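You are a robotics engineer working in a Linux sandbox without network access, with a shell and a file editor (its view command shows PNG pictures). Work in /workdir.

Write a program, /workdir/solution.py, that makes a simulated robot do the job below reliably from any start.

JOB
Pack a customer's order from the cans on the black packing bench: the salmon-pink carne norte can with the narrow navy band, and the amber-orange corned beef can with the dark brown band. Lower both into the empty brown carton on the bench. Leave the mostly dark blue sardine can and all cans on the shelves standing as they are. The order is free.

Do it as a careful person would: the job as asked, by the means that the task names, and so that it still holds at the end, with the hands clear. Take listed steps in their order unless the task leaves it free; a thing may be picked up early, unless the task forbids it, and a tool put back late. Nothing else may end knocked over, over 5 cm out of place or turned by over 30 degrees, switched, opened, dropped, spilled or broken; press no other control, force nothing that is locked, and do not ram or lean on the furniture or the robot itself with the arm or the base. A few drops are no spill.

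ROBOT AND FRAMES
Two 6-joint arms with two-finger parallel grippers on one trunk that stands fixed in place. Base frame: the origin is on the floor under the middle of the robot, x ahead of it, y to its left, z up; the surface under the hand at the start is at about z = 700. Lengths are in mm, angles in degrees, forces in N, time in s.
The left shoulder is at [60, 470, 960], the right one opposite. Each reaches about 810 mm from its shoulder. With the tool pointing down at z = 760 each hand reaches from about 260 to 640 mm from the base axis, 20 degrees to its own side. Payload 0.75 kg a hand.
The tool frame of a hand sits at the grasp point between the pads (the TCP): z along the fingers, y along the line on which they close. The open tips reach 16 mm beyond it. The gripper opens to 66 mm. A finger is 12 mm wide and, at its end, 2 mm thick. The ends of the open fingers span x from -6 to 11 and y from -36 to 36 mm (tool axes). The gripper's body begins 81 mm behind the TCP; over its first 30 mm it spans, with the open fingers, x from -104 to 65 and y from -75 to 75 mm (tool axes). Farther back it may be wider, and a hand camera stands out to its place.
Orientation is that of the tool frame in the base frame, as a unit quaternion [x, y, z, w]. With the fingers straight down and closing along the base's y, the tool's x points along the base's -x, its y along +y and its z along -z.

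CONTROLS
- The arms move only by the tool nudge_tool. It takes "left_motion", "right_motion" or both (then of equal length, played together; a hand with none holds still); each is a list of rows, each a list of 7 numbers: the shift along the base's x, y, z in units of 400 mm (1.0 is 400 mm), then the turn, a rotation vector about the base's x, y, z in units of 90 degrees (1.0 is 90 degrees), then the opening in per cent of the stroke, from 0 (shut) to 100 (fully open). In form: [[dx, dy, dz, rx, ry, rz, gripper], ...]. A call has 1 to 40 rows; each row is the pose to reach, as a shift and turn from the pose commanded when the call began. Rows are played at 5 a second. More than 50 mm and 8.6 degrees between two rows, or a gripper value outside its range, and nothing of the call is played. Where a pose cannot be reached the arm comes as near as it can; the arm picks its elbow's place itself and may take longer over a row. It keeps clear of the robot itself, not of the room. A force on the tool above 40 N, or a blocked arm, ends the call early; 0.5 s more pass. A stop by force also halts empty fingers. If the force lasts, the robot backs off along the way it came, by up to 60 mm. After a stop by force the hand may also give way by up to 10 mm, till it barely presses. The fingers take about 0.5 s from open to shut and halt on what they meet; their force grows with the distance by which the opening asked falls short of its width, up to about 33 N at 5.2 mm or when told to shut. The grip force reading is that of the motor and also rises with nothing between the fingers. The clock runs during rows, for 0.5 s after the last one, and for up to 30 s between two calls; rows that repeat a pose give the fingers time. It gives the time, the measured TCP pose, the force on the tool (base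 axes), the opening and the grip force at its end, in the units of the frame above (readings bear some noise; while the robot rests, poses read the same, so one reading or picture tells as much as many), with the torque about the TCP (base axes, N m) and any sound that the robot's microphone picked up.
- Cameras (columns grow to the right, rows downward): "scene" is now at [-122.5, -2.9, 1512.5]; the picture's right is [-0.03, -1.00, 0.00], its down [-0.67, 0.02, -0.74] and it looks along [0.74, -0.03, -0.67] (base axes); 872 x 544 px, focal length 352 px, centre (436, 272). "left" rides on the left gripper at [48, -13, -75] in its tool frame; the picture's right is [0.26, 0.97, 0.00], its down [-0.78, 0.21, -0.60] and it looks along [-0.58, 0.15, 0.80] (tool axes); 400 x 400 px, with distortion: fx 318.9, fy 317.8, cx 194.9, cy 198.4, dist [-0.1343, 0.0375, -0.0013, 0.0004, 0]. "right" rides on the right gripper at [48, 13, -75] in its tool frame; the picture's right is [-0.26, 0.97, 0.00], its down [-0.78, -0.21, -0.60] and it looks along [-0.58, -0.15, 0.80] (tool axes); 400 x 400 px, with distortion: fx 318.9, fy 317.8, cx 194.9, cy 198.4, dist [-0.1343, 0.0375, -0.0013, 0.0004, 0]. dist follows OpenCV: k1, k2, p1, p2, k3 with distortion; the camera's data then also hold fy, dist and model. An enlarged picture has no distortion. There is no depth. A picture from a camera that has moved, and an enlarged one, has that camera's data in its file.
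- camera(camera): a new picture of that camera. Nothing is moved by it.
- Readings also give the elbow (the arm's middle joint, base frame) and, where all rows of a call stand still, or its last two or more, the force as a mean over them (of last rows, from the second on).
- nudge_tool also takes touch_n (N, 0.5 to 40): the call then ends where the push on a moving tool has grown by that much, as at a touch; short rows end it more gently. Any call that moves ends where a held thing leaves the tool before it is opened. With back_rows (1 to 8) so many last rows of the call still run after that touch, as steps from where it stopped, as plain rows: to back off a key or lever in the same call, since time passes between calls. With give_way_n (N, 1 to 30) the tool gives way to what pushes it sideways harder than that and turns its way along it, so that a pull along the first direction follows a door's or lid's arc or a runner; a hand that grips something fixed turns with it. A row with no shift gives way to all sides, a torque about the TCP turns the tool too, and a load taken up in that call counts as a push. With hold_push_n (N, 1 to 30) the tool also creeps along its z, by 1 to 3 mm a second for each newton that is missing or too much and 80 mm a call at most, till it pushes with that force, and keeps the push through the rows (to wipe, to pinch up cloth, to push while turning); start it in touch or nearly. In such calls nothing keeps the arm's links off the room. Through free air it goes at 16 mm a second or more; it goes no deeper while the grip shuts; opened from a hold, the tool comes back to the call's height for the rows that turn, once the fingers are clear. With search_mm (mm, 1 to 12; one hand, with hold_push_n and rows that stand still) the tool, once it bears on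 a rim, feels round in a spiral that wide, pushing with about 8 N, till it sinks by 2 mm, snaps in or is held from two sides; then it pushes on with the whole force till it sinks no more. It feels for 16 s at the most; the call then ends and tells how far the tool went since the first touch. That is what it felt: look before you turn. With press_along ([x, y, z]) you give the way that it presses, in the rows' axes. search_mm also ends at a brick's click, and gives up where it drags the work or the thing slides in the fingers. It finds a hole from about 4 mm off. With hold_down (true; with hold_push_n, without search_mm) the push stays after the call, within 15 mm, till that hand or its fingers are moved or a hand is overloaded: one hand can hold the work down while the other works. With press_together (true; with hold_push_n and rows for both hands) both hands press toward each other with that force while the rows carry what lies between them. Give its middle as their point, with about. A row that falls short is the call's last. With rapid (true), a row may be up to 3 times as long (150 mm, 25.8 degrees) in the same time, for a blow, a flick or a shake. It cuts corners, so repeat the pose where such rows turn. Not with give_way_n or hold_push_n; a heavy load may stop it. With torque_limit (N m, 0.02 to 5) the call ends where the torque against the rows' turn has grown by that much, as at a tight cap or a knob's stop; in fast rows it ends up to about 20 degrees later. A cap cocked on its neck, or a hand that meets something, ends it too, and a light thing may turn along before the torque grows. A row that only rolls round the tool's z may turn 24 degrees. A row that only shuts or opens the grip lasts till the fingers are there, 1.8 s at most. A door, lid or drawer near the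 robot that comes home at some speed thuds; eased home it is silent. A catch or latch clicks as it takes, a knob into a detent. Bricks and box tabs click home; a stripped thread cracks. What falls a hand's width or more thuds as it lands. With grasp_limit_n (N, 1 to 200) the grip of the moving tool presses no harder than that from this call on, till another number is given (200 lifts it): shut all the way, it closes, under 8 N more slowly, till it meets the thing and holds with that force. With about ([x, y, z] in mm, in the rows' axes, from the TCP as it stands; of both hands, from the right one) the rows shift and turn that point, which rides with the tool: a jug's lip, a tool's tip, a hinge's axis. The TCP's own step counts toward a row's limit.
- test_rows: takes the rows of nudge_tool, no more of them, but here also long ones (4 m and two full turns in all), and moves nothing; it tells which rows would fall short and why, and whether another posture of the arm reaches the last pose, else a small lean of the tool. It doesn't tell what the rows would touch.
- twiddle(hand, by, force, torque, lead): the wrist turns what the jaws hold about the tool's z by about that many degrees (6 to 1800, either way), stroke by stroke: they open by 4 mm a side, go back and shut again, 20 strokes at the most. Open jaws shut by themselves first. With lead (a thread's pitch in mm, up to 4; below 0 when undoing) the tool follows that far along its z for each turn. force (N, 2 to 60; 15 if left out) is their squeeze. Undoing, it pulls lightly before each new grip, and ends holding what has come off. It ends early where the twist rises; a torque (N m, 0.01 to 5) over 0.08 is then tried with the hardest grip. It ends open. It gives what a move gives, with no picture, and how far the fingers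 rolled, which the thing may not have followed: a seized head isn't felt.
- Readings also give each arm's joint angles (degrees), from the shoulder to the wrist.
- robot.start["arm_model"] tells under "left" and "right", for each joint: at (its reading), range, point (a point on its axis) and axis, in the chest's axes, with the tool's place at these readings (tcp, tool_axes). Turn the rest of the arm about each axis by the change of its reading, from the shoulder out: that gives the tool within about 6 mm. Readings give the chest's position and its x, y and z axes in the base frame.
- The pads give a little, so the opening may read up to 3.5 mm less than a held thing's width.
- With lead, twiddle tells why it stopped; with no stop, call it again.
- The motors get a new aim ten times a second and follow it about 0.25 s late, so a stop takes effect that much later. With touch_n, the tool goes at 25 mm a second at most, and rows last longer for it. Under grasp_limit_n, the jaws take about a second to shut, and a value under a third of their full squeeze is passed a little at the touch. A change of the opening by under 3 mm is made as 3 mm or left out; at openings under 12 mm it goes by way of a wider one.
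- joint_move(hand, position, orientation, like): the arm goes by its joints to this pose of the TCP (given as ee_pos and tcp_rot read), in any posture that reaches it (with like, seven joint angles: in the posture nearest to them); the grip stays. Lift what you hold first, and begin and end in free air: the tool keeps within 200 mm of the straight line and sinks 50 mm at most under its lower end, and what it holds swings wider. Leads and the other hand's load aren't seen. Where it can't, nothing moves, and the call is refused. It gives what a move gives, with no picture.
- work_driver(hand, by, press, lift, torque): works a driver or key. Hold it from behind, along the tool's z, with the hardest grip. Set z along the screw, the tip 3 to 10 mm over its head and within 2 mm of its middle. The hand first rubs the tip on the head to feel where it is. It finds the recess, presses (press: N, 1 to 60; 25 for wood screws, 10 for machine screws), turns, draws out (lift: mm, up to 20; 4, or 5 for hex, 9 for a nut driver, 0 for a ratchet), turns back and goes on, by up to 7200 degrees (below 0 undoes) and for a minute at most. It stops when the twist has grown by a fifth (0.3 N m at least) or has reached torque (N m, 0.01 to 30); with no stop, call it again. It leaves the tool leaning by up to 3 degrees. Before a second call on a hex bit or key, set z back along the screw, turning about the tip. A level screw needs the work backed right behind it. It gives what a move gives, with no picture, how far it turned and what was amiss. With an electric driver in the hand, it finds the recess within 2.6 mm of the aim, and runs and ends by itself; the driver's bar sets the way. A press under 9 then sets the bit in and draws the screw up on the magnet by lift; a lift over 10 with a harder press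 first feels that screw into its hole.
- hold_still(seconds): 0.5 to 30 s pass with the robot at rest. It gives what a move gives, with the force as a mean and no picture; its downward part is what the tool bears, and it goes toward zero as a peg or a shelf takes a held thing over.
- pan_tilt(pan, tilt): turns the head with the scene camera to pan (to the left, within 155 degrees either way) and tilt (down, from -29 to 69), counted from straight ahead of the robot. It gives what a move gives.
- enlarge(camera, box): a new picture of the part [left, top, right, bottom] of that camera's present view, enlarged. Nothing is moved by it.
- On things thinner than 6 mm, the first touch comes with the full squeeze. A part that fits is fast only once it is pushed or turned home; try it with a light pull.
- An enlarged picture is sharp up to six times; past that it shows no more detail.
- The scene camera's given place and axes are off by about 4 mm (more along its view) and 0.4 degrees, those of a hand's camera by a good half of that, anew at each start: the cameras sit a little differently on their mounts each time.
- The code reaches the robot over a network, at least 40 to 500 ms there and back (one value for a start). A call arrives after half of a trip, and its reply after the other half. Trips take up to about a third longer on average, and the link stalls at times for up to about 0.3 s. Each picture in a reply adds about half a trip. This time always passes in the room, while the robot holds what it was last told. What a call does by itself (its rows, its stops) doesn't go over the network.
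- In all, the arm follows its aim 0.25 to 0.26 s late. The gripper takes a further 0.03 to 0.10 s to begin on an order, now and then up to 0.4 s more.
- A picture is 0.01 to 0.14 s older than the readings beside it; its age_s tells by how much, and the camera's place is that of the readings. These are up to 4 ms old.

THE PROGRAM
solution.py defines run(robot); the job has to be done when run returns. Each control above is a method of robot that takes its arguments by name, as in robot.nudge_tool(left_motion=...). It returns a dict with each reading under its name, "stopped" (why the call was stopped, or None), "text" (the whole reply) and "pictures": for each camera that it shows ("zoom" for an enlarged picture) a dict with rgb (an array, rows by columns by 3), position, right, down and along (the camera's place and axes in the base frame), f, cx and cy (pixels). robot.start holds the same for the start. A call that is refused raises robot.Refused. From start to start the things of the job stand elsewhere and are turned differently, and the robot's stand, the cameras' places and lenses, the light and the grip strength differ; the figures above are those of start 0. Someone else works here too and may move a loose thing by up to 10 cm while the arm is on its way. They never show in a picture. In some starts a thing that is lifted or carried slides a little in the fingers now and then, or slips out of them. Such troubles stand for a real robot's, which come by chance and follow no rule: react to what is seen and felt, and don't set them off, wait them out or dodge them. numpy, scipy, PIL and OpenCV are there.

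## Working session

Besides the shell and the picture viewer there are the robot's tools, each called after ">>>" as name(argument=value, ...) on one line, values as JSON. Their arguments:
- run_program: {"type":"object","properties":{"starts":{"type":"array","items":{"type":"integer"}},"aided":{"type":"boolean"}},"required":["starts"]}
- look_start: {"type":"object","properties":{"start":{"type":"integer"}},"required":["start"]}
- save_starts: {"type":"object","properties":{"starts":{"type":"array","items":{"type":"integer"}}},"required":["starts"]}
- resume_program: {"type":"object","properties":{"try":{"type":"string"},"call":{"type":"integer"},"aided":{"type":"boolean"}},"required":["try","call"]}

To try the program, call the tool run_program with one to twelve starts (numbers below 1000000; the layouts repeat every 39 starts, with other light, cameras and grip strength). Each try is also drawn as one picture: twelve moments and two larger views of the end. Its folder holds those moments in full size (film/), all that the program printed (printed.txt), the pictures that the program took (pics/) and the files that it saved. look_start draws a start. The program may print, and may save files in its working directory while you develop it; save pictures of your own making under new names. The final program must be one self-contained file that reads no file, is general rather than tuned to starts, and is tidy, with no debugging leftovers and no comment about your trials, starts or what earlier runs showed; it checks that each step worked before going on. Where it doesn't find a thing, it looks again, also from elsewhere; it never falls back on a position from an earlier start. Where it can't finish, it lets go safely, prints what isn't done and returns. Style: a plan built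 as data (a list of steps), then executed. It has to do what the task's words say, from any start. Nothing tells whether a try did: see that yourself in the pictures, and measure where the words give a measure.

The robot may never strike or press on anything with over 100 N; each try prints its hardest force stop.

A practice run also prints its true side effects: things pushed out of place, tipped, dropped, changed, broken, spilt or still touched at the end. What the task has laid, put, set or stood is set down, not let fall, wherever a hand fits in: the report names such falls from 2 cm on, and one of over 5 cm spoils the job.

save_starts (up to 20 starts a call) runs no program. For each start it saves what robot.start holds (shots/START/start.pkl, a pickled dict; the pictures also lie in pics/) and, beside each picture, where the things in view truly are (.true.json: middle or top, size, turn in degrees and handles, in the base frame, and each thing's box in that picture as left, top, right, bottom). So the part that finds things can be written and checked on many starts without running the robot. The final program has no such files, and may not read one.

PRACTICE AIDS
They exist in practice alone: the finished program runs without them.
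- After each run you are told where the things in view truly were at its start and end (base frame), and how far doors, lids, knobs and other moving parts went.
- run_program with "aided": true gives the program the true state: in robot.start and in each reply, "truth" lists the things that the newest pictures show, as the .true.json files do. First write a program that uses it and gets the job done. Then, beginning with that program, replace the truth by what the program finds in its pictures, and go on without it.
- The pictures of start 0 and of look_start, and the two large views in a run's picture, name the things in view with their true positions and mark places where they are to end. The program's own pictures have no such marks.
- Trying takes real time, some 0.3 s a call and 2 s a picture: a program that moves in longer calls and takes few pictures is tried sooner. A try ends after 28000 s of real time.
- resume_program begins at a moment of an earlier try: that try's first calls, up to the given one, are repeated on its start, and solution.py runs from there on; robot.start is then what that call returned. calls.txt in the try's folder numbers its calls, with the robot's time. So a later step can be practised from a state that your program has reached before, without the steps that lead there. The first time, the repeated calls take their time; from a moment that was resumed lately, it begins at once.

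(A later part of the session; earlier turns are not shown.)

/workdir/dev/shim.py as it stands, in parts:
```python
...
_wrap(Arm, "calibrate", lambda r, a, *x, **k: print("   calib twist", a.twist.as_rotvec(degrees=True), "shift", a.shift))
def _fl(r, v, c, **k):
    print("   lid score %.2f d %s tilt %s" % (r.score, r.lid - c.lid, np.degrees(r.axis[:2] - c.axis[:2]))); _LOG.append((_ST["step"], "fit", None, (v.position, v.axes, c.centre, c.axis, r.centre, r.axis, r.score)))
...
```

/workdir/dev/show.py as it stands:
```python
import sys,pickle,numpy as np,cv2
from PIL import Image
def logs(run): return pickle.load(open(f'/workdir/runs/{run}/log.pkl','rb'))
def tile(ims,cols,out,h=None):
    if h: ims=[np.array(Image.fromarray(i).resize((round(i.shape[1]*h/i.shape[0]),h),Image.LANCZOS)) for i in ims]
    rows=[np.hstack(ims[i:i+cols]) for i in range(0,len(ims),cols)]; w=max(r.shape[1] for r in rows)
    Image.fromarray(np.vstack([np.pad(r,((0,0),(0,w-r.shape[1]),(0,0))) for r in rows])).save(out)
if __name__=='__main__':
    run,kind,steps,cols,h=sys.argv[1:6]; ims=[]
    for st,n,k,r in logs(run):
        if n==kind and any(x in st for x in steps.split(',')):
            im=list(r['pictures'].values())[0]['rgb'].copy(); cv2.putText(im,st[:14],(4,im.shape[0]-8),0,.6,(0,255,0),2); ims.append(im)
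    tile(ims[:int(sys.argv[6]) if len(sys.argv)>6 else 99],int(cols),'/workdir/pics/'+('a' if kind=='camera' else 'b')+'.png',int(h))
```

>>> run_program(starts=[1,2,4,6,7,8,11,15], aided=true)

```text
start 1: the program ran to its end; ended at 100 s after 47 calls; force stops 0; side effects: none; picture: runs/008_start1/film.png
truly, at the start (base frame, mm): carne norte can middle [618.0, 235.0, 744.0], turned -118.0 degrees; can carton top [486.0, 24.0, 704.0], turned -90.0 degrees; corned beef can middle [580.0, -245.0, 744.0], turned -80.0 degrees; can carton front flap middle [367.0, 16.0, 833.0], turned to 252.0 degrees (shut 0.0, open 130.0); can carton left flap middle [461.0, 212.0, 833.0], turned to 245.0 degrees (shut 0.0, open 130.0); can carton right flap middle [490.0, -167.0, 838.0], turned to 232.0 degrees (shut 0.0, open 130.0); can carton back flap middle [574.0, 44.0, 835.0], turned to 245.0 degrees (shut 0.0, open 130.0); can carton middle [464.0, 10.0, 786.0], turned -90.0 degrees
truly, at the end (base frame, mm): carne norte can middle [551.0, 266.0, 744.0], turned -116.0 degrees; corned beef can middle [580.0, -245.0, 744.0], turned -80.0 degrees
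truly, parts that move: can carton front flap turns from 0 (shut) to 130 (open) degrees: 252 at the start, 252 to 252 on the way, 252 at the end; can carton left flap turns from 0 (shut) to 130 (open) degrees: 245 at the start, 245 to 245 on the way, 245 at the end; can carton right flap turns from 0 (shut) to 130 (open) degrees: 232 at the start, 232 to 232 on the way, 232 at the end; can carton back flap turns from 0 (shut) to 130 (open) degrees: 245 at the start, 245 to 245 on the way, 245 at the end; snack carton front flap turns from 0 (shut) to 130 (open) degrees: 250 at the start, 250 to 250 on the way, 250 at the end; snack carton right flap turns from 0 (shut) to 130 (open) degrees: 184 at the start, 184 to 184 on the way, 184 at the end
The carne norte can: it is no longer where it was.
The carne norte can: it is no longer where it was.
The carne norte can: it is no longer where it was.

start 2: the program ran to its end; ended at 55 s after 29 calls; force stops 0; side effects: none; picture: runs/008_start2/film.png
truly, at the start (base frame, mm): carne norte can middle [525.0, 224.0, 744.0], turned -93.0 degrees; can carton top [436.0, -26.0, 704.0], turned -90.0 degrees; corned beef can middle [637.0, -336.0, 744.0], turned -92.0 degrees; can carton front flap middle [317.0, -34.0, 833.0], turned to 252.0 degrees (shut 0.0, open 130.0); can carton right flap middle [440.0, -217.0, 838.0], turned to 232.0 degrees (shut 0.0, open 130.0); can carton left flap middle [411.0, 162.0, 833.0], turned to 245.0 degrees (shut 0.0, open 130.0); can carton back flap middle [524.0, -6.0, 835.0], turned to 245.0 degrees (shut 0.0, open 130.0); can carton middle [414.0, -40.0, 786.0], turned -90.0 degrees
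truly, at the end (base frame, mm): carne norte can middle [599.0, 168.0, 744.0], turned -83.0 degrees; corned beef can middle [637.0, -336.0, 744.0], turned -92.0 degrees
truly, parts that move: can carton front flap turns from 0 (shut) to 130 (open) degrees: 252 at the start, 252 to 252 on the way, 252 at the end; can carton right flap turns from 0 (shut) to 130 (open) degrees: 232 at the start, 232 to 232 on the way, 232 at the end; can carton left flap turns from 0 (shut) to 130 (open) degrees: 245 at the start, 245 to 245 on the way, 245 at the end; can carton back flap turns from 0 (shut) to 130 (open) degrees: 245 at the start, 245 to 245 on the way, 245 at the end; snack carton front flap turns from 0 (shut) to 130 (open) degrees: 250 at the start, 250 to 250 on the way, 250 at the end; snack carton right flap turns from 0 (shut) to 130 (open) degrees: 184 at the start, 184 to 184 on the way, 184 at the end
The carne norte can: it is no longer where it was.
The carne norte can: it is not in sight.
The carne norte can: it is not in sight.

start 4: the program crashed; ended at 59 s after 38 calls; force stops 0; side effects: can top is still touched; picture: runs/008_start4/film.png
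truly, at the start (base frame, mm): carne norte can middle [517.0, 317.0, 744.0], turned 32.0 degrees; can carton top [436.0, -26.0, 704.0], turned -90.0 degrees; corned beef can middle [629.0, -335.0, 744.0], turned 100.0 degrees; can carton front flap middle [317.0, -34.0, 833.0], turned to 252.0 degrees (shut 0.0, open 130.0); can carton right flap middle [440.0, -217.0, 838.0], turned to 232.0 degrees (shut 0.0, open 130.0); can carton left flap middle [411.0, 162.0, 833.0], turned to 245.0 degrees (shut 0.0, open 130.0); can carton back flap middle [524.0, -6.0, 835.0], turned to 245.0 degrees (shut 0.0, open 130.0); can carton middle [414.0, -40.0, 786.0], turned -90.0 degrees
truly, at the end (base frame, mm): carne norte can middle [480.0, 253.0, 744.0], turned 24.0 degrees; corned beef can middle [629.0, -335.0, 744.0], turned 100.0 degrees; can carton left flap middle [411.0, 162.0, 833.0], turned to 245.0 degrees (shut 0.0, open 130.0); tomato sardine can middle [550.0, 430.0, 744.0], turned -90.0 degrees; snack carton front flap middle [666.0, 293.0, 792.0], turned to 250.0 degrees (shut 0.0, open 130.0); can carton back flap middle [524.0, -6.0, 835.0], turned to 245.0 degrees (shut 0.0, open 130.0); cheese puff bag middle [731.0, 288.0, 877.0], turned -97.0 degrees; can carton middle [414.0, -40.0, 786.0], turned -90.0 degrees; corn chip bag middle [748.0, 195.0, 887.0], turned 101.0 degrees; choco bite bag middle [764.0, 153.0, 751.0], turned -82.0 degrees; wafer bag middle [734.0, 394.0, 896.0], turned -101.0 degrees; milk candy bag middle [749.0, 402.0, 863.0], turned -14.0 degrees; can carton front flap middle [317.0, -34.0, 833.0], turned to 252.0 degrees (shut 0.0, open 130.0); snack carton middle [819.0, 292.0, 775.0], turned -90.0 degrees; snack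 carton right flap middle [812.0, 56.0, 843.0], turned to 184.0 degrees (shut 0.0, open 130.0); cheese puff bag middle [865.0, 196.0, 846.0], turned 85.0 degrees
truly, parts that move: can carton front flap turns from 0 (shut) to 130 (open) degrees: 252 at the start, 252 to 252 on the way, 252 at the end; can carton right flap turns from 0 (shut) to 130 (open) degrees: 232 at the start, 232 to 232 on the way, 232 at the end; can carton left flap turns from 0 (shut) to 130 (open) degrees: 245 at the start, 245 to 245 on the way, 245 at the end; can carton back flap turns from 0 (shut) to 130 (open) degrees: 245 at the start, 245 to 245 on the way, 245 at the end; snack carton front flap turns from 0 (shut) to 130 (open) degrees: 250 at the start, 250 to 250 on the way, 250 at the end; snack carton left flap turns from 0 (shut) to 130 (open) degrees: 250 at the start, 250 to 250 on the way, 250 at the end; snack carton right flap turns from 0 (shut) to 130 (open) degrees: 184 at the start, 184 to 184 on the way, 184 at the end
The carne norte can: it is no longer where it was.
Traceback (most recent call last):
  File "solution.py", line 1095, in run
    try: _run(_Rec(robot))
         ~~~~^^^^^^^^^^^^^
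  File "solution.py", line 1033, in run
    step(job, name)
    ~~~~^^^^^^^^^^^
  File "solution.py", line 1087, in g
    try: f(job, name)
         ~^^^^^^^^^^^
  File "solution.py", line 954, in grasp
    self.check_hold()
    ~~~~~~~~~~~~~~~^^
  File "solution.py", line 961, in check_hold
    seen = max((fit_lid(view, believed, reach, tilt=6.0) for reach in (2.0, 14.0)), key=lambda can: can.score)
  File "solution.py", line 961, in <genexpr>
    seen = max((fit_lid(view, believed, reach, tilt=6.0) for reach in (2.0, 14.0)), key=lambda can: can.score)
                ~~~~~~~^^^^^^^^^^^^^^^^^^^^^^^^^^^^^^^^^
  File "solution.py", line 1069, in g
    r = f(*a, **k); after(r, *a, **k); return r
                    ~~~~~^^^^^^^^^^^^
TypeError: _fl() takes 3 positional arguments but 4 were given

start 6: the program crashed; ended at 35 s after 24 calls; force stops 0; side effects: can top is still touched; picture: runs/008_start6/film.png
truly, at the start (base frame, mm): carne norte can middle [538.0, 215.0, 744.0], turned 168.0 degrees; can carton top [386.0, -26.0, 704.0], turned -90.0 degrees; corned beef can middle [534.0, -288.0, 744.0], turned -87.0 degrees; can carton left flap middle [361.0, 162.0, 833.0], turned to 245.0 degrees (shut 0.0, open 130.0); can carton front flap middle [267.0, -34.0, 833.0], turned to 252.0 degrees (shut 0.0, open 130.0); can carton back flap middle [474.0, -6.0, 835.0], turned to 245.0 degrees (shut 0.0, open 130.0); can carton right flap middle [390.0, -217.0, 838.0], turned to 232.0 degrees (shut 0.0, open 130.0); can carton middle [364.0, -40.0, 786.0], turned -90.0 degrees; corn chip bag middle [698.0, 195.0, 887.0], turned 101.0 degrees; snack carton front flap middle [616.0, 293.0, 792.0], turned to 250.0 degrees (shut 0.0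, open 130.0); cheese puff bag middle [681.0, 288.0, 877.0], turned -97.0 degrees; corn chip bag middle [696.0, 205.0, 846.0], turned 90.0 degrees
truly, at the end (base frame, mm): carne norte can middle [538.0, 215.0, 744.0], turned 167.0 degrees; corned beef can middle [534.0, -288.0, 744.0], turned -87.0 degrees; snack carton front flap middle [616.0, 293.0, 792.0], turned to 250.0 degrees (shut 0.0, open 130.0); choco bite bag middle [714.0, 153.0, 751.0], turned -82.0 degrees; cheese puff bag middle [681.0, 288.0, 877.0], turned -97.0 degrees; corn chip bag middle [698.0, 195.0, 887.0], turned 101.0 degrees; can carton left flap middle [361.0, 162.0, 833.0], turned to 245.0 degrees (shut 0.0, open 130.0); tomato sardine can middle [500.0, 430.0, 744.0], turned -90.0 degrees; can carton back flap middle [474.0, -6.0, 835.0], turned to 245.0 degrees (shut 0.0, open 130.0); snack carton middle [769.0, 292.0, 775.0], turned -90.0 degrees; wafer bag middle [684.0, 394.0, 896.0], turned -101.0 degrees; milk candy bag middle [699.0, 402.0, 863.0], turned -14.0 degrees; snack carton right flap middle [762.0, 56.0, 843.0], turned to 184.0 degrees (shut 0.0, open 130.0); cheese puff bag middle [815.0, 196.0, 846.0], turned 85.0 degrees; corn chip bag middle [823.0, 167.0, 779.0], turned -94.0 degrees; can carton middle [364.0, -40.0, 786.0], turned -90.0 degrees
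truly, parts that move: can carton left flap turns from 0 (shut) to 130 (open) degrees: 245 at the start, 245 to 245 on the way, 245 at the end; can carton front flap turns from 0 (shut) to 130 (open) degrees: 252 at the start, 252 to 252 on the way, 252 at the end; can carton back flap turns from 0 (shut) to 130 (open) degrees: 245 at the start, 245 to 245 on the way, 245 at the end; can carton right flap turns from 0 (shut) to 130 (open) degrees: 232 at the start, 232 to 232 on the way, 232 at the end; snack carton front flap turns from 0 (shut) to 130 (open) degrees: 250 at the start, 250 to 250 on the way, 250 at the end; snack carton right flap turns from 0 (shut) to 130 (open) degrees: 184 at the start, 184 to 184 on the way, 184 at the end
Traceback (most recent call last):
  File "solution.py", line 1095, in run
    try: _run(_Rec(robot))
         ~~~~^^^^^^^^^^^^^
  File "solution.py", line 1033, in run
    step(job, name)
    ~~~~^^^^^^^^^^^
  File "solution.py", line 1087, in g
    try: f(job, name)
         ~^^^^^^^^^^^
  File "solution.py", line 954, in grasp
    self.check_hold()
    ~~~~~~~~~~~~~~~^^
  File "solution.py", line 961, in check_hold
    seen = max((fit_lid(view, believed, reach, tilt=6.0) for reach in (2.0, 14.0)), key=lambda can: can.score)
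  File "solution.py", line 961, in <genexpr>
    seen = max((fit_lid(view, believed, reach, tilt=6.0) for reach in (2.0, 14.0)), key=lambda can: can.score)
                ~~~~~~~^^^^^^^^^^^^^^^^^^^^^^^^^^^^^^^^^
  File "solution.py", line 1069, in g
    r = f(*a, **k); after(r, *a, **k); return r
                    ~~~~~^^^^^^^^^^^^
TypeError: _fl() takes 3 positional arguments but 4 were given

start 7: the program crashed; ended at 59 s after 40 calls; force stops 0; side effects: can top is still touched; picture: runs/008_start7/film.png
truly, at the start (base frame, mm): carne norte can middle [492.0, 318.0, 744.0], turned -45.0 degrees; can carton top [386.0, -26.0, 704.0], turned -90.0 degrees; corned beef can middle [570.0, -363.0, 744.0], turned -42.0 degrees; can carton left flap middle [361.0, 162.0, 833.0], turned to 245.0 degrees (shut 0.0, open 130.0); can carton front flap middle [267.0, -34.0, 833.0], turned to 252.0 degrees (shut 0.0, open 130.0); can carton right flap middle [390.0, -217.0, 838.0], turned to 232.0 degrees (shut 0.0, open 130.0); can carton back flap middle [474.0, -6.0, 835.0], turned to 245.0 degrees (shut 0.0, open 130.0); can carton middle [364.0, -40.0, 786.0], turned -90.0 degrees
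truly, at the end (base frame, mm): carne norte can middle [415.0, 335.0, 744.0], turned -45.0 degrees; corned beef can middle [570.0, -363.0, 744.0], turned -42.0 degrees; tomato sardine can middle [500.0, 430.0, 744.0], turned -90.0 degrees; can carton left flap middle [361.0, 162.0, 833.0], turned to 245.0 degrees (shut 0.0, open 130.0); snack carton front flap middle [616.0, 293.0, 792.0], turned to 250.0 degrees (shut 0.0, open 130.0); cheese puff bag middle [681.0, 288.0, 877.0], turned -97.0 degrees; wafer bag middle [684.0, 394.0, 896.0], turned -101.0 degrees; milk candy bag middle [699.0, 402.0, 863.0], turned -14.0 degrees; corn chip bag middle [698.0, 195.0, 887.0], turned 101.0 degrees; marker pen middle [530.0, 650.0, 709.0], turned -65.0 degrees; can carton back flap middle [474.0, -6.0, 835.0], turned to 245.0 degrees (shut 0.0, open 130.0); choco bite bag middle [714.0, 153.0, 751.0], turned -82.0 degrees; snack carton middle [769.0, 292.0, 775.0], turned -90.0 degrees; can carton middle [364.0, -40.0, 786.0], turned -90.0 degrees; snack carton left flap middle [768.0, 491.0, 795.0], turned to 250.0 degrees (shut 0.0, open 130.0); can carton front flap middle [267.0, -34.0, 833.0], turned to 252.0 degrees (shut 0.0, open 130.0)
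truly, parts that move: can carton left flap turns from 0 (shut) to 130 (open) degrees: 245 at the start, 245 to 245 on the way, 245 at the end; can carton front flap turns from 0 (shut) to 130 (open) degrees: 252 at the start, 252 to 252 on the way, 252 at the end; can carton right flap turns from 0 (shut) to 130 (open) degrees: 232 at the start, 232 to 232 on the way, 232 at the end; can carton back flap turns from 0 (shut) to 130 (open) degrees: 245 at the start, 245 to 245 on the way, 245 at the end; snack carton front flap turns from 0 (shut) to 130 (open) degrees: 250 at the start, 250 to 250 on the way, 250 at the end; snack carton left flap turns from 0 (shut) to 130 (open) degrees: 250 at the start, 250 to 250 on the way, 250 at the end
The carne norte can: it is no longer where it was.
Traceback (most recent call last):
  File "solution.py", line 1095, in run
    try: _run(_Rec(robot))
         ~~~~^^^^^^^^^^^^^
  File "solution.py", line 1033, in run
    step(job, name)
    ~~~~^^^^^^^^^^^
  File "solution.py", line 1087, in g
    try: f(job, name)
         ~^^^^^^^^^^^
  File "solution.py", line 954, in grasp
    self.check_hold()
    ~~~~~~~~~~~~~~~^^
  File "solution.py", line 961, in check_hold
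    seen = max((fit_lid(view, believed, reach, tilt=6.0) for reach in (2.0, 14.0)), key=lambda can: can.score)
  File "solution.py", line 961, in <genexpr>
    seen = max((fit_lid(view, believed, reach, tilt=6.0) for reach in (2.0, 14.0)), key=lambda can: can.score)
                ~~~~~~~^^^^^^^^^^^^^^^^^^^^^^^^^^^^^^^^^
  File "solution.py", line 1069, in g
    r = f(*a, **k); after(r, *a, **k); return r
                    ~~~~~^^^^^^^^^^^^
TypeError: _fl() takes 3 positional arguments but 4 were given

start 8: the program crashed; ended at 31 s after 25 calls; force stops 0; side effects: can top is still touched; picture: runs/008_start8/film.png
truly, at the start (base frame, mm): carne norte can middle [633.0, 309.0, 744.0], turned 140.0 degrees; corned beef can middle [644.0, -322.0, 744.0], turned 29.0 degrees; can carton front flap middle [367.0, -34.0, 833.0], turned to 252.0 degrees (shut 0.0, open 130.0); can carton right flap middle [490.0, -217.0, 838.0], turned to 232.0 degrees (shut 0.0, open 130.0); can carton middle [464.0, -40.0, 786.0], turned -90.0 degrees; can carton back flap middle [574.0, -6.0, 835.0], turned to 245.0 degrees (shut 0.0, open 130.0); can carton left flap middle [461.0, 162.0, 833.0], turned to 245.0 degrees (shut 0.0, open 130.0)
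truly, at the end (base frame, mm): carne norte can middle [632.0, 306.0, 744.0], turned 140.0 degrees; corned beef can middle [644.0, -322.0, 744.0], turned 29.0 degrees; snack carton front flap middle [716.0, 293.0, 792.0], turned to 250.0 degrees (shut 0.0, open 130.0); tomato sardine can middle [600.0, 430.0, 744.0], turned -90.0 degrees; cheese puff bag middle [781.0, 288.0, 877.0], turned -97.0 degrees; corn chip bag middle [796.0, 205.0, 846.0], turned 90.0 degrees; milk candy bag middle [799.0, 402.0, 863.0], turned -14.0 degrees; wafer bag middle [784.0, 394.0, 896.0], turned -101.0 degrees; can carton left flap middle [461.0, 162.0, 833.0], turned to 245.0 degrees (shut 0.0, open 130.0); corn chip bag middle [798.0, 195.0, 887.0], turned 101.0 degrees; snack carton middle [869.0, 292.0, 775.0], turned -90.0 degrees; choco bite bag middle [814.0, 153.0, 751.0], turned -82.0 degrees; snack carton left flap middle [868.0, 491.0, 795.0], turned to 250.0 degrees (shut 0.0, open 130.0); corn chip bag middle [929.0, 357.0, 833.0], turned -78.0 degrees; cheese puff bag middle [915.0, 196.0, 846.0], turned 85.0 degrees; choco bite bag middle [940.0, 284.0, 856.0], turned 88.0 degrees
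truly, parts that move: can carton front flap turns from 0 (shut) to 130 (open) degrees: 252 at the start, 252 to 252 on the way, 252 at the end; can carton right flap turns from 0 (shut) to 130 (open) degrees: 232 at the start, 232 to 232 on the way, 232 at the end; can carton back flap turns from 0 (shut) to 130 (open) degrees: 245 at the start, 245 to 245 on the way, 245 at the end; can carton left flap turns from 0 (shut) to 130 (open) degrees: 245 at the start, 245 to 245 on the way, 245 at the end; snack carton front flap turns from 0 (shut) to 130 (open) degrees: 250 at the start, 250 to 250 on the way, 250 at the end; snack carton left flap turns from 0 (shut) to 130 (open) degrees: 250 at the start, 250 to 250 on the way, 250 at the end
Traceback (most recent call last):
  File "solution.py", line 1095, in run
    try: _run(_Rec(robot))
         ~~~~^^^^^^^^^^^^^
  File "solution.py", line 1033, in run
    step(job, name)
    ~~~~^^^^^^^^^^^
  File "solution.py", line 1087, in g
    try: f(job, name)
         ~^^^^^^^^^^^
  File "solution.py", line 954, in grasp
    self.check_hold()
    ~~~~~~~~~~~~~~~^^
  File "solution.py", line 961, in check_hold
    seen = max((fit_lid(view, believed, reach, tilt=6.0) for reach in (2.0, 14.0)), key=lambda can: can.score)
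  File "solution.py", line 961, in <genexpr>
    seen = max((fit_lid(view, believed, reach, tilt=6.0) for reach in (2.0, 14.0)), key=lambda can: can.score)
                ~~~~~~~^^^^^^^^^^^^^^^^^^^^^^^^^^^^^^^^^
  File "solution.py", line 1069, in g
    r = f(*a, **k); after(r, *a, **k); return r
                    ~~~~~^^^^^^^^^^^^
TypeError: _fl() takes 3 positional arguments but 4 were given

start 11: the program crashed; ended at 31 s after 23 calls; force stops 0; side effects: can top is still touched; picture: runs/008_start11/film.png
truly, at the start (base frame, mm): carne norte can middle [547.0, 136.0, 744.0], turned 49.0 degrees; can carton top [386.0, -77.0, 704.0], turned -90.0 degrees; corned beef can middle [477.0, -420.0, 744.0], turned 24.0 degrees; can carton left flap middle [361.0, 112.0, 833.0], turned to 245.0 degrees (shut 0.0, open 130.0); can carton front flap middle [267.0, -85.0, 833.0], turned to 252.0 degrees (shut 0.0, open 130.0); can carton right flap middle [390.0, -268.0, 838.0], turned to 232.0 degrees (shut 0.0, open 130.0); can carton back flap middle [474.0, -56.0, 835.0], turned to 245.0 degrees (shut 0.0, open 130.0); can carton middle [364.0, -90.0, 786.0], turned -90.0 degrees
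truly, at the end (base frame, mm): carne norte can middle [546.0, 136.0, 744.0], turned 49.0 degrees; corned beef can middle [477.0, -420.0, 744.0], turned 24.0 degrees; snack carton front flap middle [616.0, 243.0, 792.0], turned to 250.0 degrees (shut 0.0, open 130.0); corn chip bag middle [698.0, 145.0, 887.0], turned 101.0 degrees; can carton left flap middle [361.0, 112.0, 833.0], turned to 245.0 degrees (shut 0.0, open 130.0); cheese puff bag middle [681.0, 238.0, 877.0], turned -97.0 degrees; can carton back flap middle [474.0, -56.0, 835.0], turned to 245.0 degrees (shut 0.0, open 130.0); snack carton middle [769.0, 242.0, 775.0], turned -90.0 degrees; tomato sardine can middle [500.0, 380.0, 744.0], turned -90.0 degrees; snack carton right flap middle [762.0, 6.0, 843.0], turned to 184.0 degrees (shut 0.0, open 130.0); can carton middle [364.0, -90.0, 786.0], turned -90.0 degrees; wafer bag middle [684.0, 344.0, 896.0], turned -101.0 degrees; cheese puff bag middle [815.0, 146.0, 846.0], turned 85.0 degrees; corn chip bag middle [823.0, 117.0, 779.0], turned -94.0 degrees; milk candy bag middle [699.0, 352.0, 863.0], turned -14.0 degrees; choco bite bag middle [843.0, 105.0, 876.0], turned -107.0 degrees
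truly, parts that move: can carton left flap turns from 0 (shut) to 130 (open) degrees: 245 at the start, 245 to 245 on the way, 245 at the end; can carton front flap turns from 0 (shut) to 130 (open) degrees: 252 at the start, 252 to 252 on the way, 252 at the end; can carton right flap turns from 0 (shut) to 130 (open) degrees: 232 at the start, 232 to 232 on the way, 232 at the end; can carton back flap turns from 0 (shut) to 130 (open) degrees: 245 at the start, 245 to 245 on the way, 245 at the end; snack carton front flap turns from 0 (shut) to 130 (open) degrees: 250 at the start, 250 to 250 on the way, 250 at the end; snack carton right flap turns from 0 (shut) to 130 (open) degrees: 184 at the start, 184 to 184 on the way, 184 at the end
Traceback (most recent call last):
  File "solution.py", line 1095, in run
    try: _run(_Rec(robot))
         ~~~~^^^^^^^^^^^^^
  File "solution.py", line 1033, in run
    step(job, name)
    ~~~~^^^^^^^^^^^
  File "solution.py", line 1087, in g
    try: f(job, name)
         ~^^^^^^^^^^^
  File "solution.py", line 954, in grasp
    self.check_hold()
    ~~~~~~~~~~~~~~~^^
  File "solution.py", line 961, in check_hold
    seen = max((fit_lid(view, believed, reach, tilt=6.0) for reach in (2.0, 14.0)), key=lambda can: can.score)
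  File "solution.py", line 961, in <genexpr>
    seen = max((fit_lid(view, believed, reach, tilt=6.0) for reach in (2.0, 14.0)), key=lambda can: can.score)
                ~~~~~~~^^^^^^^^^^^^^^^^^^^^^^^^^^^^^^^^^
  File "solution.py", line 1069, in g
    r = f(*a, **k); after(r, *a, **k); return r
                    ~~~~~^^^^^^^^^^^^
TypeError: _fl() takes 3 positional arguments but 4 were given

start 15: the program crashed; ended at 62 s after 39 calls; force stops 0; side effects: can top is still touched; picture: runs/008_start15/film.png
truly, at the start (base frame, mm): carne norte can middle [656.0, 187.0, 744.0], turned -142.0 degrees; can carton top [486.0, -77.0, 704.0], turned -90.0 degrees; corned beef can middle [649.0, -352.0, 744.0], turned 4.0 degrees; can carton right flap middle [490.0, -268.0, 838.0], turned to 232.0 degrees (shut 0.0, open 130.0); can carton front flap middle [367.0, -85.0, 833.0], turned to 252.0 degrees (shut 0.0, open 130.0); can carton back flap middle [574.0, -56.0, 835.0], turned to 245.0 degrees (shut 0.0, open 130.0); can carton middle [464.0, -90.0, 786.0], turned -90.0 degrees; can carton left flap middle [461.0, 112.0, 833.0], turned to 245.0 degrees (shut 0.0, open 130.0); marker pen middle [630.0, 600.0, 709.0], turned -65.0 degrees
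truly, at the end (base frame, mm): carne norte can middle [622.0, 264.0, 744.0], turned -142.0 degrees; corned beef can middle [649.0, -352.0, 744.0], turned 4.0 degrees; snack carton front flap middle [716.0, 243.0, 792.0], turned to 250.0 degrees (shut 0.0, open 130.0); tomato sardine can middle [600.0, 380.0, 744.0], turned -90.0 degrees; cheese puff bag middle [781.0, 238.0, 877.0], turned -97.0 degrees; milk candy bag middle [799.0, 352.0, 863.0], turned -14.0 degrees; wafer bag middle [784.0, 344.0, 896.0], turned -101.0 degrees; can carton left flap middle [461.0, 112.0, 833.0], turned to 245.0 degrees (shut 0.0, open 130.0); corn chip bag middle [798.0, 145.0, 887.0], turned 101.0 degrees; snack carton middle [869.0, 242.0, 775.0], turned -90.0 degrees; snack carton left flap middle [868.0, 441.0, 795.0], turned to 250.0 degrees (shut 0.0, open 130.0); corn chip bag middle [929.0, 306.0, 833.0], turned -78.0 degrees; can carton back flap middle [574.0, -56.0, 835.0], turned to 245.0 degrees (shut 0.0, open 130.0); choco bite bag middle [940.0, 234.0, 856.0], turned 88.0 degrees; marker pen middle [630.0, 600.0, 709.0], turned -65.0 degrees; corn chip bag middle [923.0, 117.0, 779.0], turned -94.0 degrees
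truly, parts that move: can carton right flap turns from 0 (shut) to 130 (open) degrees: 232 at the start, 232 to 232 on the way, 232 at the end; can carton front flap turns from 0 (shut) to 130 (open) degrees: 252 at the start, 252 to 252 on the way, 252 at the end; can carton back flap turns from 0 (shut) to 130 (open) degrees: 245 at the start, 245 to 245 on the way, 245 at the end; can carton left flap turns from 0 (shut) to 130 (open) degrees: 245 at the start, 245 to 245 on the way, 245 at the end; snack carton front flap turns from 0 (shut) to 130 (open) degrees: 250 at the start, 250 to 250 on the way, 250 at the end; snack carton right flap turns from 0 (shut) to 130 (open) degrees: 184 at the start, 184 to 184 on the way, 184 at the end; snack carton left flap turns from 0 (shut) to 130 (open) degrees: 250 at the start, 250 to 250 on the way, 250 at the end
The carne norte can: it is no longer where it was.
Traceback (most recent call last):
  File "solution.py", line 1095, in run
    try: _run(_Rec(robot))
         ~~~~^^^^^^^^^^^^^
  File "solution.py", line 1033, in run
    step(job, name)
    ~~~~^^^^^^^^^^^
  File "solution.py", line 1087, in g
    try: f(job, name)
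         ~^^^^^^^^^^^
  File "solution.py", line 954, in grasp
    self.check_hold()
    ~~~~~~~~~~~~~~~^^
  File "solution.py", line 961, in check_hold
    seen = max((fit_lid(view, believed, reach, tilt=6.0) for reach in (2.0, 14.0)), key=lambda can: can.score)
  File "solution.py", line 961, in <genexpr>
    seen = max((fit_lid(view, believed, reach, tilt=6.0) for reach in (2.0, 14.0)), key=lambda can: can.score)
                ~~~~~~~^^^^^^^^^^^^^^^^^^^^^^^^^^^^^^^^^
  File "solution.py", line 1069, in g
    r = f(*a, **k); after(r, *a, **k); return r
                    ~~~~~^^^^^^^^^^^^
TypeError: _fl() takes 3 positional arguments but 4 were given
```

```bash
cd /workdir; sed -i 's/def _fl(r, v, c, \*\*k)/def _fl(r, v, c, *a, **k)/' dev/shim.py; sed -n '22,60p' runs/008_start1/trace.txt | cut -c1-150; python - <<'E'
import sys; sys.path[:0]=['dev']
from show import *
P=lambda r:list(r['pictures'].values())[0]
a=[P(r)['rgb'] for st,n,k,r in logs('008_start1') if n=='camera' and k['camera']!='scene'][:4]
b=[P(r)['rgb'] for st,n,k,r in logs('008_start2') if n=='camera' and k['camera']!='scene'][:2]
c=[P(r)['rgb'] for st,n,k,r in logs('008_start2') if n=='enlarge' and P(r)['f']<1000][-1:]
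tile(a+b+c,4,'pics/a.png',340)
E
```

```text
   t51.8 go [479.6 299.5 943. ] az-20 l10 err [-5.7  3.3  3.4] F [-18.3   8.   -3.2] w 65.9/0  
   lid score 0.97 d [-8.3 14.  -2.3] tilt [ 1.4 -5.1]
   calib twist [ 1.7 -1.8  0.2] shift [ 0.9 -0.1  0.8]
choose_grip carne norte can t52
   grip [556.7 273.4 777. ] az-95 l20 clr 27 cost 21
line_up carne norte can t52
   t57.0 go [557.5 282.7 923. ] az-95 l20 err [ 0.7 -3.4 -1.2] F [-23.5   4.9  -3.2] w 65.9/0  
   t59.2 go [557.5 282.7 825. ] az-95 l20 err [ 2.2 -0.1  4.7] F [ 5.4 -1.4  5.5] w 65.9/0  
   lid score 0.83 d [-15.5 -13.    0.3] tilt [ 5.3 -3. ]
The carne norte can: it is no longer where it was.
   fingers 100.0 w 65.9/0 [559.1 283.2 828.7] az-95 l20 [ 2.3 -1.   5.1] 
   t64.1 go [559.1 283.2 953. ] az-95 l20 err [ -2.6  -0.2 -27.4] F [-1.1 -0.3 -9.4] w 65.9/0  
   t69.3 go [ 290.  620. 1080.] az30 l0 err [ 6.3 -0.8 21.2] F [ -0.5  -0.7 -10.3] w 65.9/0  
survey carne norte can t69
   carton [491.8  25.2] -1.2 1.11 {'sardi': '[605.5 486.5 744. ] 0.60', 'carne': '[556.5 271.5 744. ] 0.55', 'corne': '[ 585. -240.  744.] 0.58'}
look_closer carne norte can t71
   t80.6 go [479.6 299.5 943. ] az-20 l10 err [-5.4  3.4  4.3] F [-16.6   7.6  -1.8] w 65.9/0  
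   lid score 0.95 d [-8.5 14.  -2. ] tilt [ 2.3 -4.9]
   calib twist [ 1.6 -1.9  0.3] shift [ 0.5 -0.2  0.4]
choose_grip carne norte can t81
   grip [556.7 273.4 777. ] az-95 l20 clr 27 cost 21
line_up carne norte can t81
   t85.8 go [557.5 282.7 923. ] az-95 l20 err [ 0.3 -1.7 -3.8] F [-23.2   4.9  -3.3] w 65.9/0  
   t88.0 go [557.5 282.7 825. ] az-95 l20 err [ 3.8 -0.9  6.8] F [ 3.8 -0.4  5.2] w 65.9/0  
   t89.4 go [557.5 282.7 825. ] az-95 l20 err [-0.3  1.  -1.9] F [ 6.8 -0.2  4.7] w 65.9/0  
   lid score 0.82 d [-14.5 -15.4  -2.2] tilt [ 5.7 -1. ]
The carne norte can: it is no longer where it was.
   fingers 100.0 w 65.9/0 [556.4 283.8 822.1] az-95 l20 [ 3.9 -1.2  3.6] 
   t94.4 go [556.4 283.8 953. ] az-95 l20 err [ -3.6  -0.4 -24.8] F [-1.8  0.3 -9.7] w 65.9/0  
   t99.5 go [ 290.  620. 1080.] az30 l0 err [ 6.8 -2.6 17.8] F [ 1.7  0.2 -8.9] w 65.9/0  
end t100
```

View /workdir/pics/a.png

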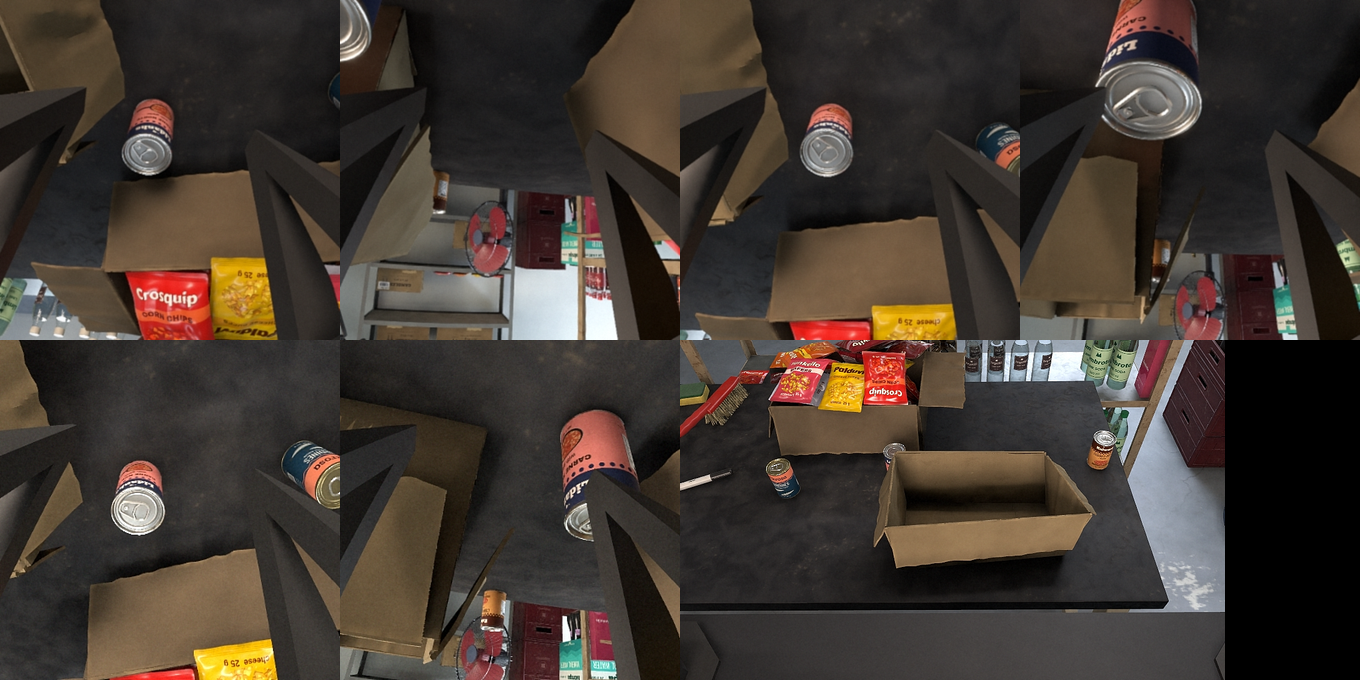

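```bash
cd /workdir; ls; ls parts dev runs | head -80; cat build.sh; wc -l parts/*; cat parts/1_head.py
```

```text
build.sh
dev
mont.py
parts
pics
runs
shots
solution.py
start0
tab.py
trace.txt
dev:
col.py
collect1.py
data.py
explore_head.py
geo.py
shim.py
show.py
t1.py
t2.py
t3.py
t4.py
t5.py
t6.py

parts:
1_head.py
2_vision.py
3_planner.py
4_arm.py
5_job.py

runs:
002_start1
003_start0
004_start0
005_start1
005_start11
005_start12
005_start13
005_start15
005_start18
005_start19
005_start2
005_start3
005_start5
005_start6
005_start9
006_start9
007_start0
007_start3
007_start5
007_start9
008_start1
008_start11
008_start15
008_start2
008_start4
008_start6
008_start7
008_start8
cd /workdir; cat parts/[0-9]*.py > solution.py; [ "$1" = dev ] && cat dev/shim.py >> solution.py; python -c "import solution"
  196 parts/1_head.py
  350 parts/2_vision.py
  146 parts/3_planner.py
  149 parts/4_arm.py
  196 parts/5_job.py
 1037 total
"""Pack the carne norte can and the corned beef can into the empty carton.

The head camera finds the carton, the cans and what stands near them. A small
planner picks a grip that also fits into the carton. The hand camera guides the
fingers round the can and watches it until it stands on the carton's floor.
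Lengths are in mm and angles in degrees, in the base frame unless told otherwise.
"""
import itertools
import math
from dataclasses import dataclass, replace

import cv2
import numpy as np
from scipy.optimize import least_squares
from scipy.spatial.transform import Rotation

UP = np.array([0.0, 0.0, 1.0])

# ------------------------------------------------------------------ the things

BENCH_Z = 700.0
WORK_AREA = ((200.0, 830.0), (-680.0, 760.0))

CAN_RADIUS = 26.5
CAN_HEIGHT = 88.0
SEAM_HEIGHT = 3.0
CARNE_NORTE = "carne norte can"
CORNED_BEEF = "corned beef can"
SARDINES = "sardine can"
ORDER = (CARNE_NORTE, CORNED_BEEF)
# Colour of each label's main part, of the band under the lid, and of the lid.
LABELS = {CARNE_NORTE: ("salmon", "navy", "grey"),
          CORNED_BEEF: ("amber", "brown", "grey"),
          SARDINES: ("teal", "salmon", "card")}

# The carton about the middle of its floor: back left, back right, front right, front left.
FLOOR_Z = BENCH_Z + 4.0
RIM_Z = BENCH_Z + 173.0
CARTON_RIM = np.array([[68.0, 173.0], [68.0, -138.0], [-87.0, -201.0], [-119.0, 169.0]])
CARTON_FLOOR = np.array([[68.0, 166.0], [64.0, -160.0], [-68.0, -182.0], [-99.0, 164.0]])
# The lower edges of the back, right, front and left flap, which hang down outside.
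CARTON_HEMS = np.array([[[104.0, 173.0, 797.0], [104.0, -138.0, 797.0]],
                        [[84.0, -188.0, 805.0], [-50.0, -234.0, 815.0]],
                        [[-116.0, -176.0, 790.0], [-152.0, 158.0, 790.0]],
                        [[-112.0, 205.0, 795.0], [68.0, 211.0, 795.0]]])

# Colours as log(red / green) and log(blue / green) in white light, and their spread.
COLOURS = {
    "grey": (-0.01, -0.02, 0.09),
    "card": (0.17, -0.37, 0.07),
    "salmon": (0.53, -0.16, 0.11),
    "navy": (-0.05, 0.34, 0.11),
    "amber": (0.39, -0.64, 0.11),
    "brown": (0.74, -0.47, 0.13),
    "teal": (-0.45, 0.17, 0.16),
}

# ------------------------------------------------------------------- the robot

SHOULDERS = {"left": np.array([60.0, 470.0, 960.0]), "right": np.array([60.0, -470.0, 960.0])}
UPPER_ARM, FOREARM, WRIST_TO_TCP = 306.0, 300.0, 200.0
# The point of the tool frame that is brought onto a can's axis.
PINCH = np.array([2.0, 0.0, 11.0])
# About where the hand camera sits in the tool frame, and where it looks.
EYE, SIGHT = np.array([48.0, 0.0, -75.0]), np.array([-0.59, 0.0, 0.81])
# The open hand as boxes in the tool frame (x, y and z ranges), each also mirrored in y.
HAND_BOXES = (((-7, 12), (33, 40), (-5, 16)),  # finger tip
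              ((-16, 18), (35, 52), (-25, -5)),  # finger
              ((-27, 28), (38, 62), (-55, -25)),  # finger root
              ((-20, 20), (40, 63), (-73, -55)),  # carriage
              ((-20, 20), (45, 76), (-103, -72)),  # rail's end
              ((-38, 32), (-55, 55), (-103, -72)),  # rail
              ((44, 66), (-25, 25), (-98, -68)),  # hand camera
              ((-118, -62), (-22, 22), (-140, -93)),  # housing opposite the camera
              ((-30, 30), (-30, 30), (-235, -100)))  # wrist
# Heights of the TCP at which the empty hand, and the hand with a can, pass over the carton.
PASS_Z, CARRY_Z = RIM_Z + 70.0, RIM_Z + 105.0

# -------------------------------------------------------------------- geometry


def unit(vector):
    return vector / (np.linalg.norm(vector, axis=-1, keepdims=True) + 1e-9)


def grid(*axes):
    """All combinations of the given values, one to a row."""
    return np.stack(np.meshgrid(*axes, indexing="ij"), -1).reshape(-1, len(axes)).astype(float)


def level(heading):
    """Level unit vectors that point along the given headings."""
    angle = np.radians(heading)
    return np.stack([np.cos(angle), np.sin(angle), np.zeros_like(angle)], -1)


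def heading_of(vector):
    return np.degrees(np.arctan2(vector[..., 1], vector[..., 0]))


def angle_between(a, b):
    return math.degrees(math.acos(np.clip(unit(a) @ unit(b), -1.0, 1.0)))


def turn_onto(a, b):
    """The smallest rotation that turns one direction onto another."""
    return Rotation.from_rotvec(unit(np.cross(a, b)) * angle_between(a, b), degrees=True)


def about_up(angle):
    return Rotation.from_euler("z", angle, degrees=True)


def hand_frame(heading, lean):
    """The tool's orientation with the fingers leaning from straight down toward the heading."""
    angles = np.stack(np.broadcast_arrays(heading, 180.0 - np.asarray(lean)), -1)
    return Rotation.from_euler("ZY", angles, degrees=True)


@dataclass
class Can:
    centre: np.ndarray
    axis: np.ndarray  # from the base to the lid
    score: float = 0.0

    @property
    def lid(self):
        return self.centre + self.axis * CAN_HEIGHT / 2

    @property
    def standing(self):
        return abs(self.axis[2]) > 0.7

    @property
    def lowest(self):
        rise = abs(self.axis[2])
        return self.centre[2] - rise * CAN_HEIGHT / 2 - math.sqrt(max(1.0 - rise ** 2, 0.0)) * CAN_RADIUS

    def points(self, outer=CAN_RADIUS):
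        """Points all through the can, out to the given radius."""
        across = unit(np.cross(self.axis, [0.6, 0.64, 0.48]))
        turn, radius, along = grid(np.radians(np.arange(0, 360, 20)), [outer / 2, outer], np.linspace(-0.5, 0.5, 6)).T
        ring = np.outer(np.cos(turn), across) + np.outer(np.sin(turn), np.cross(self.axis, across))
        return self.centre + radius[:, None] * ring + np.outer(along * CAN_HEIGHT, self.axis)


@dataclass
class Carton:
    middle: np.ndarray
    yaw: float
    score: float = 0.0

    def place(self, points):
        """From the carton's own frame to the base frame; heights stay as they are."""
        turned = about_up(self.yaw).apply(points.reshape(-1, 3))
        return (turned + [*self.middle, 0.0]).reshape(points.shape)

    def depth(self, points):
        """How far points lie inside the outline of the floor; below zero outside."""
        corners = self.place(np.c_[CARTON_FLOOR, np.zeros(4)])
        inward = unit(np.cross(np.roll(corners, -1, axis=0) - corners, UP))
        return ((points[..., None, :2] - corners[:, :2]) * inward[:, :2]).sum(-1).min(-1)


def panels(lower_edges):
    """Quadrilaterals that hang from the four sides of the carton's rim."""
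    rim = np.c_[CARTON_RIM, np.full(4, RIM_Z)]
    return np.array([[rim[i], rim[(i + 1) % 4], edge[1], edge[0]] for i, edge in enumerate(lower_edges)])


CARTON_WALLS = panels([[[*CARTON_FLOOR[j % 4], BENCH_Z] for j in (i, i + 1)] for i in range(4)])
CARTON_FLAPS = panels(CARTON_HEMS)
CARTON_PANELS = np.concatenate([CARTON_WALLS, CARTON_FLAPS])


@dataclass
class Pose:
    position: np.ndarray
    rotation: Rotation

    def shifted(self, offset):
        """The pose moved along the base's axes."""
        return Pose(self.position + offset, self.rotation)

    def backed(self, offset):
        """The pose moved along its own axes."""
        return self.shifted(self.rotation.apply(offset))

    def into_tool(self, can):
        inverse = self.rotation.inv()
        return Can(inverse.apply(can.centre - self.position), inverse.apply(can.axis), can.score)

    def from_tool(self, can):
        return Can(self.position + self.rotation.apply(can.centre), self.rotation.apply(can.axis), can.score)
```

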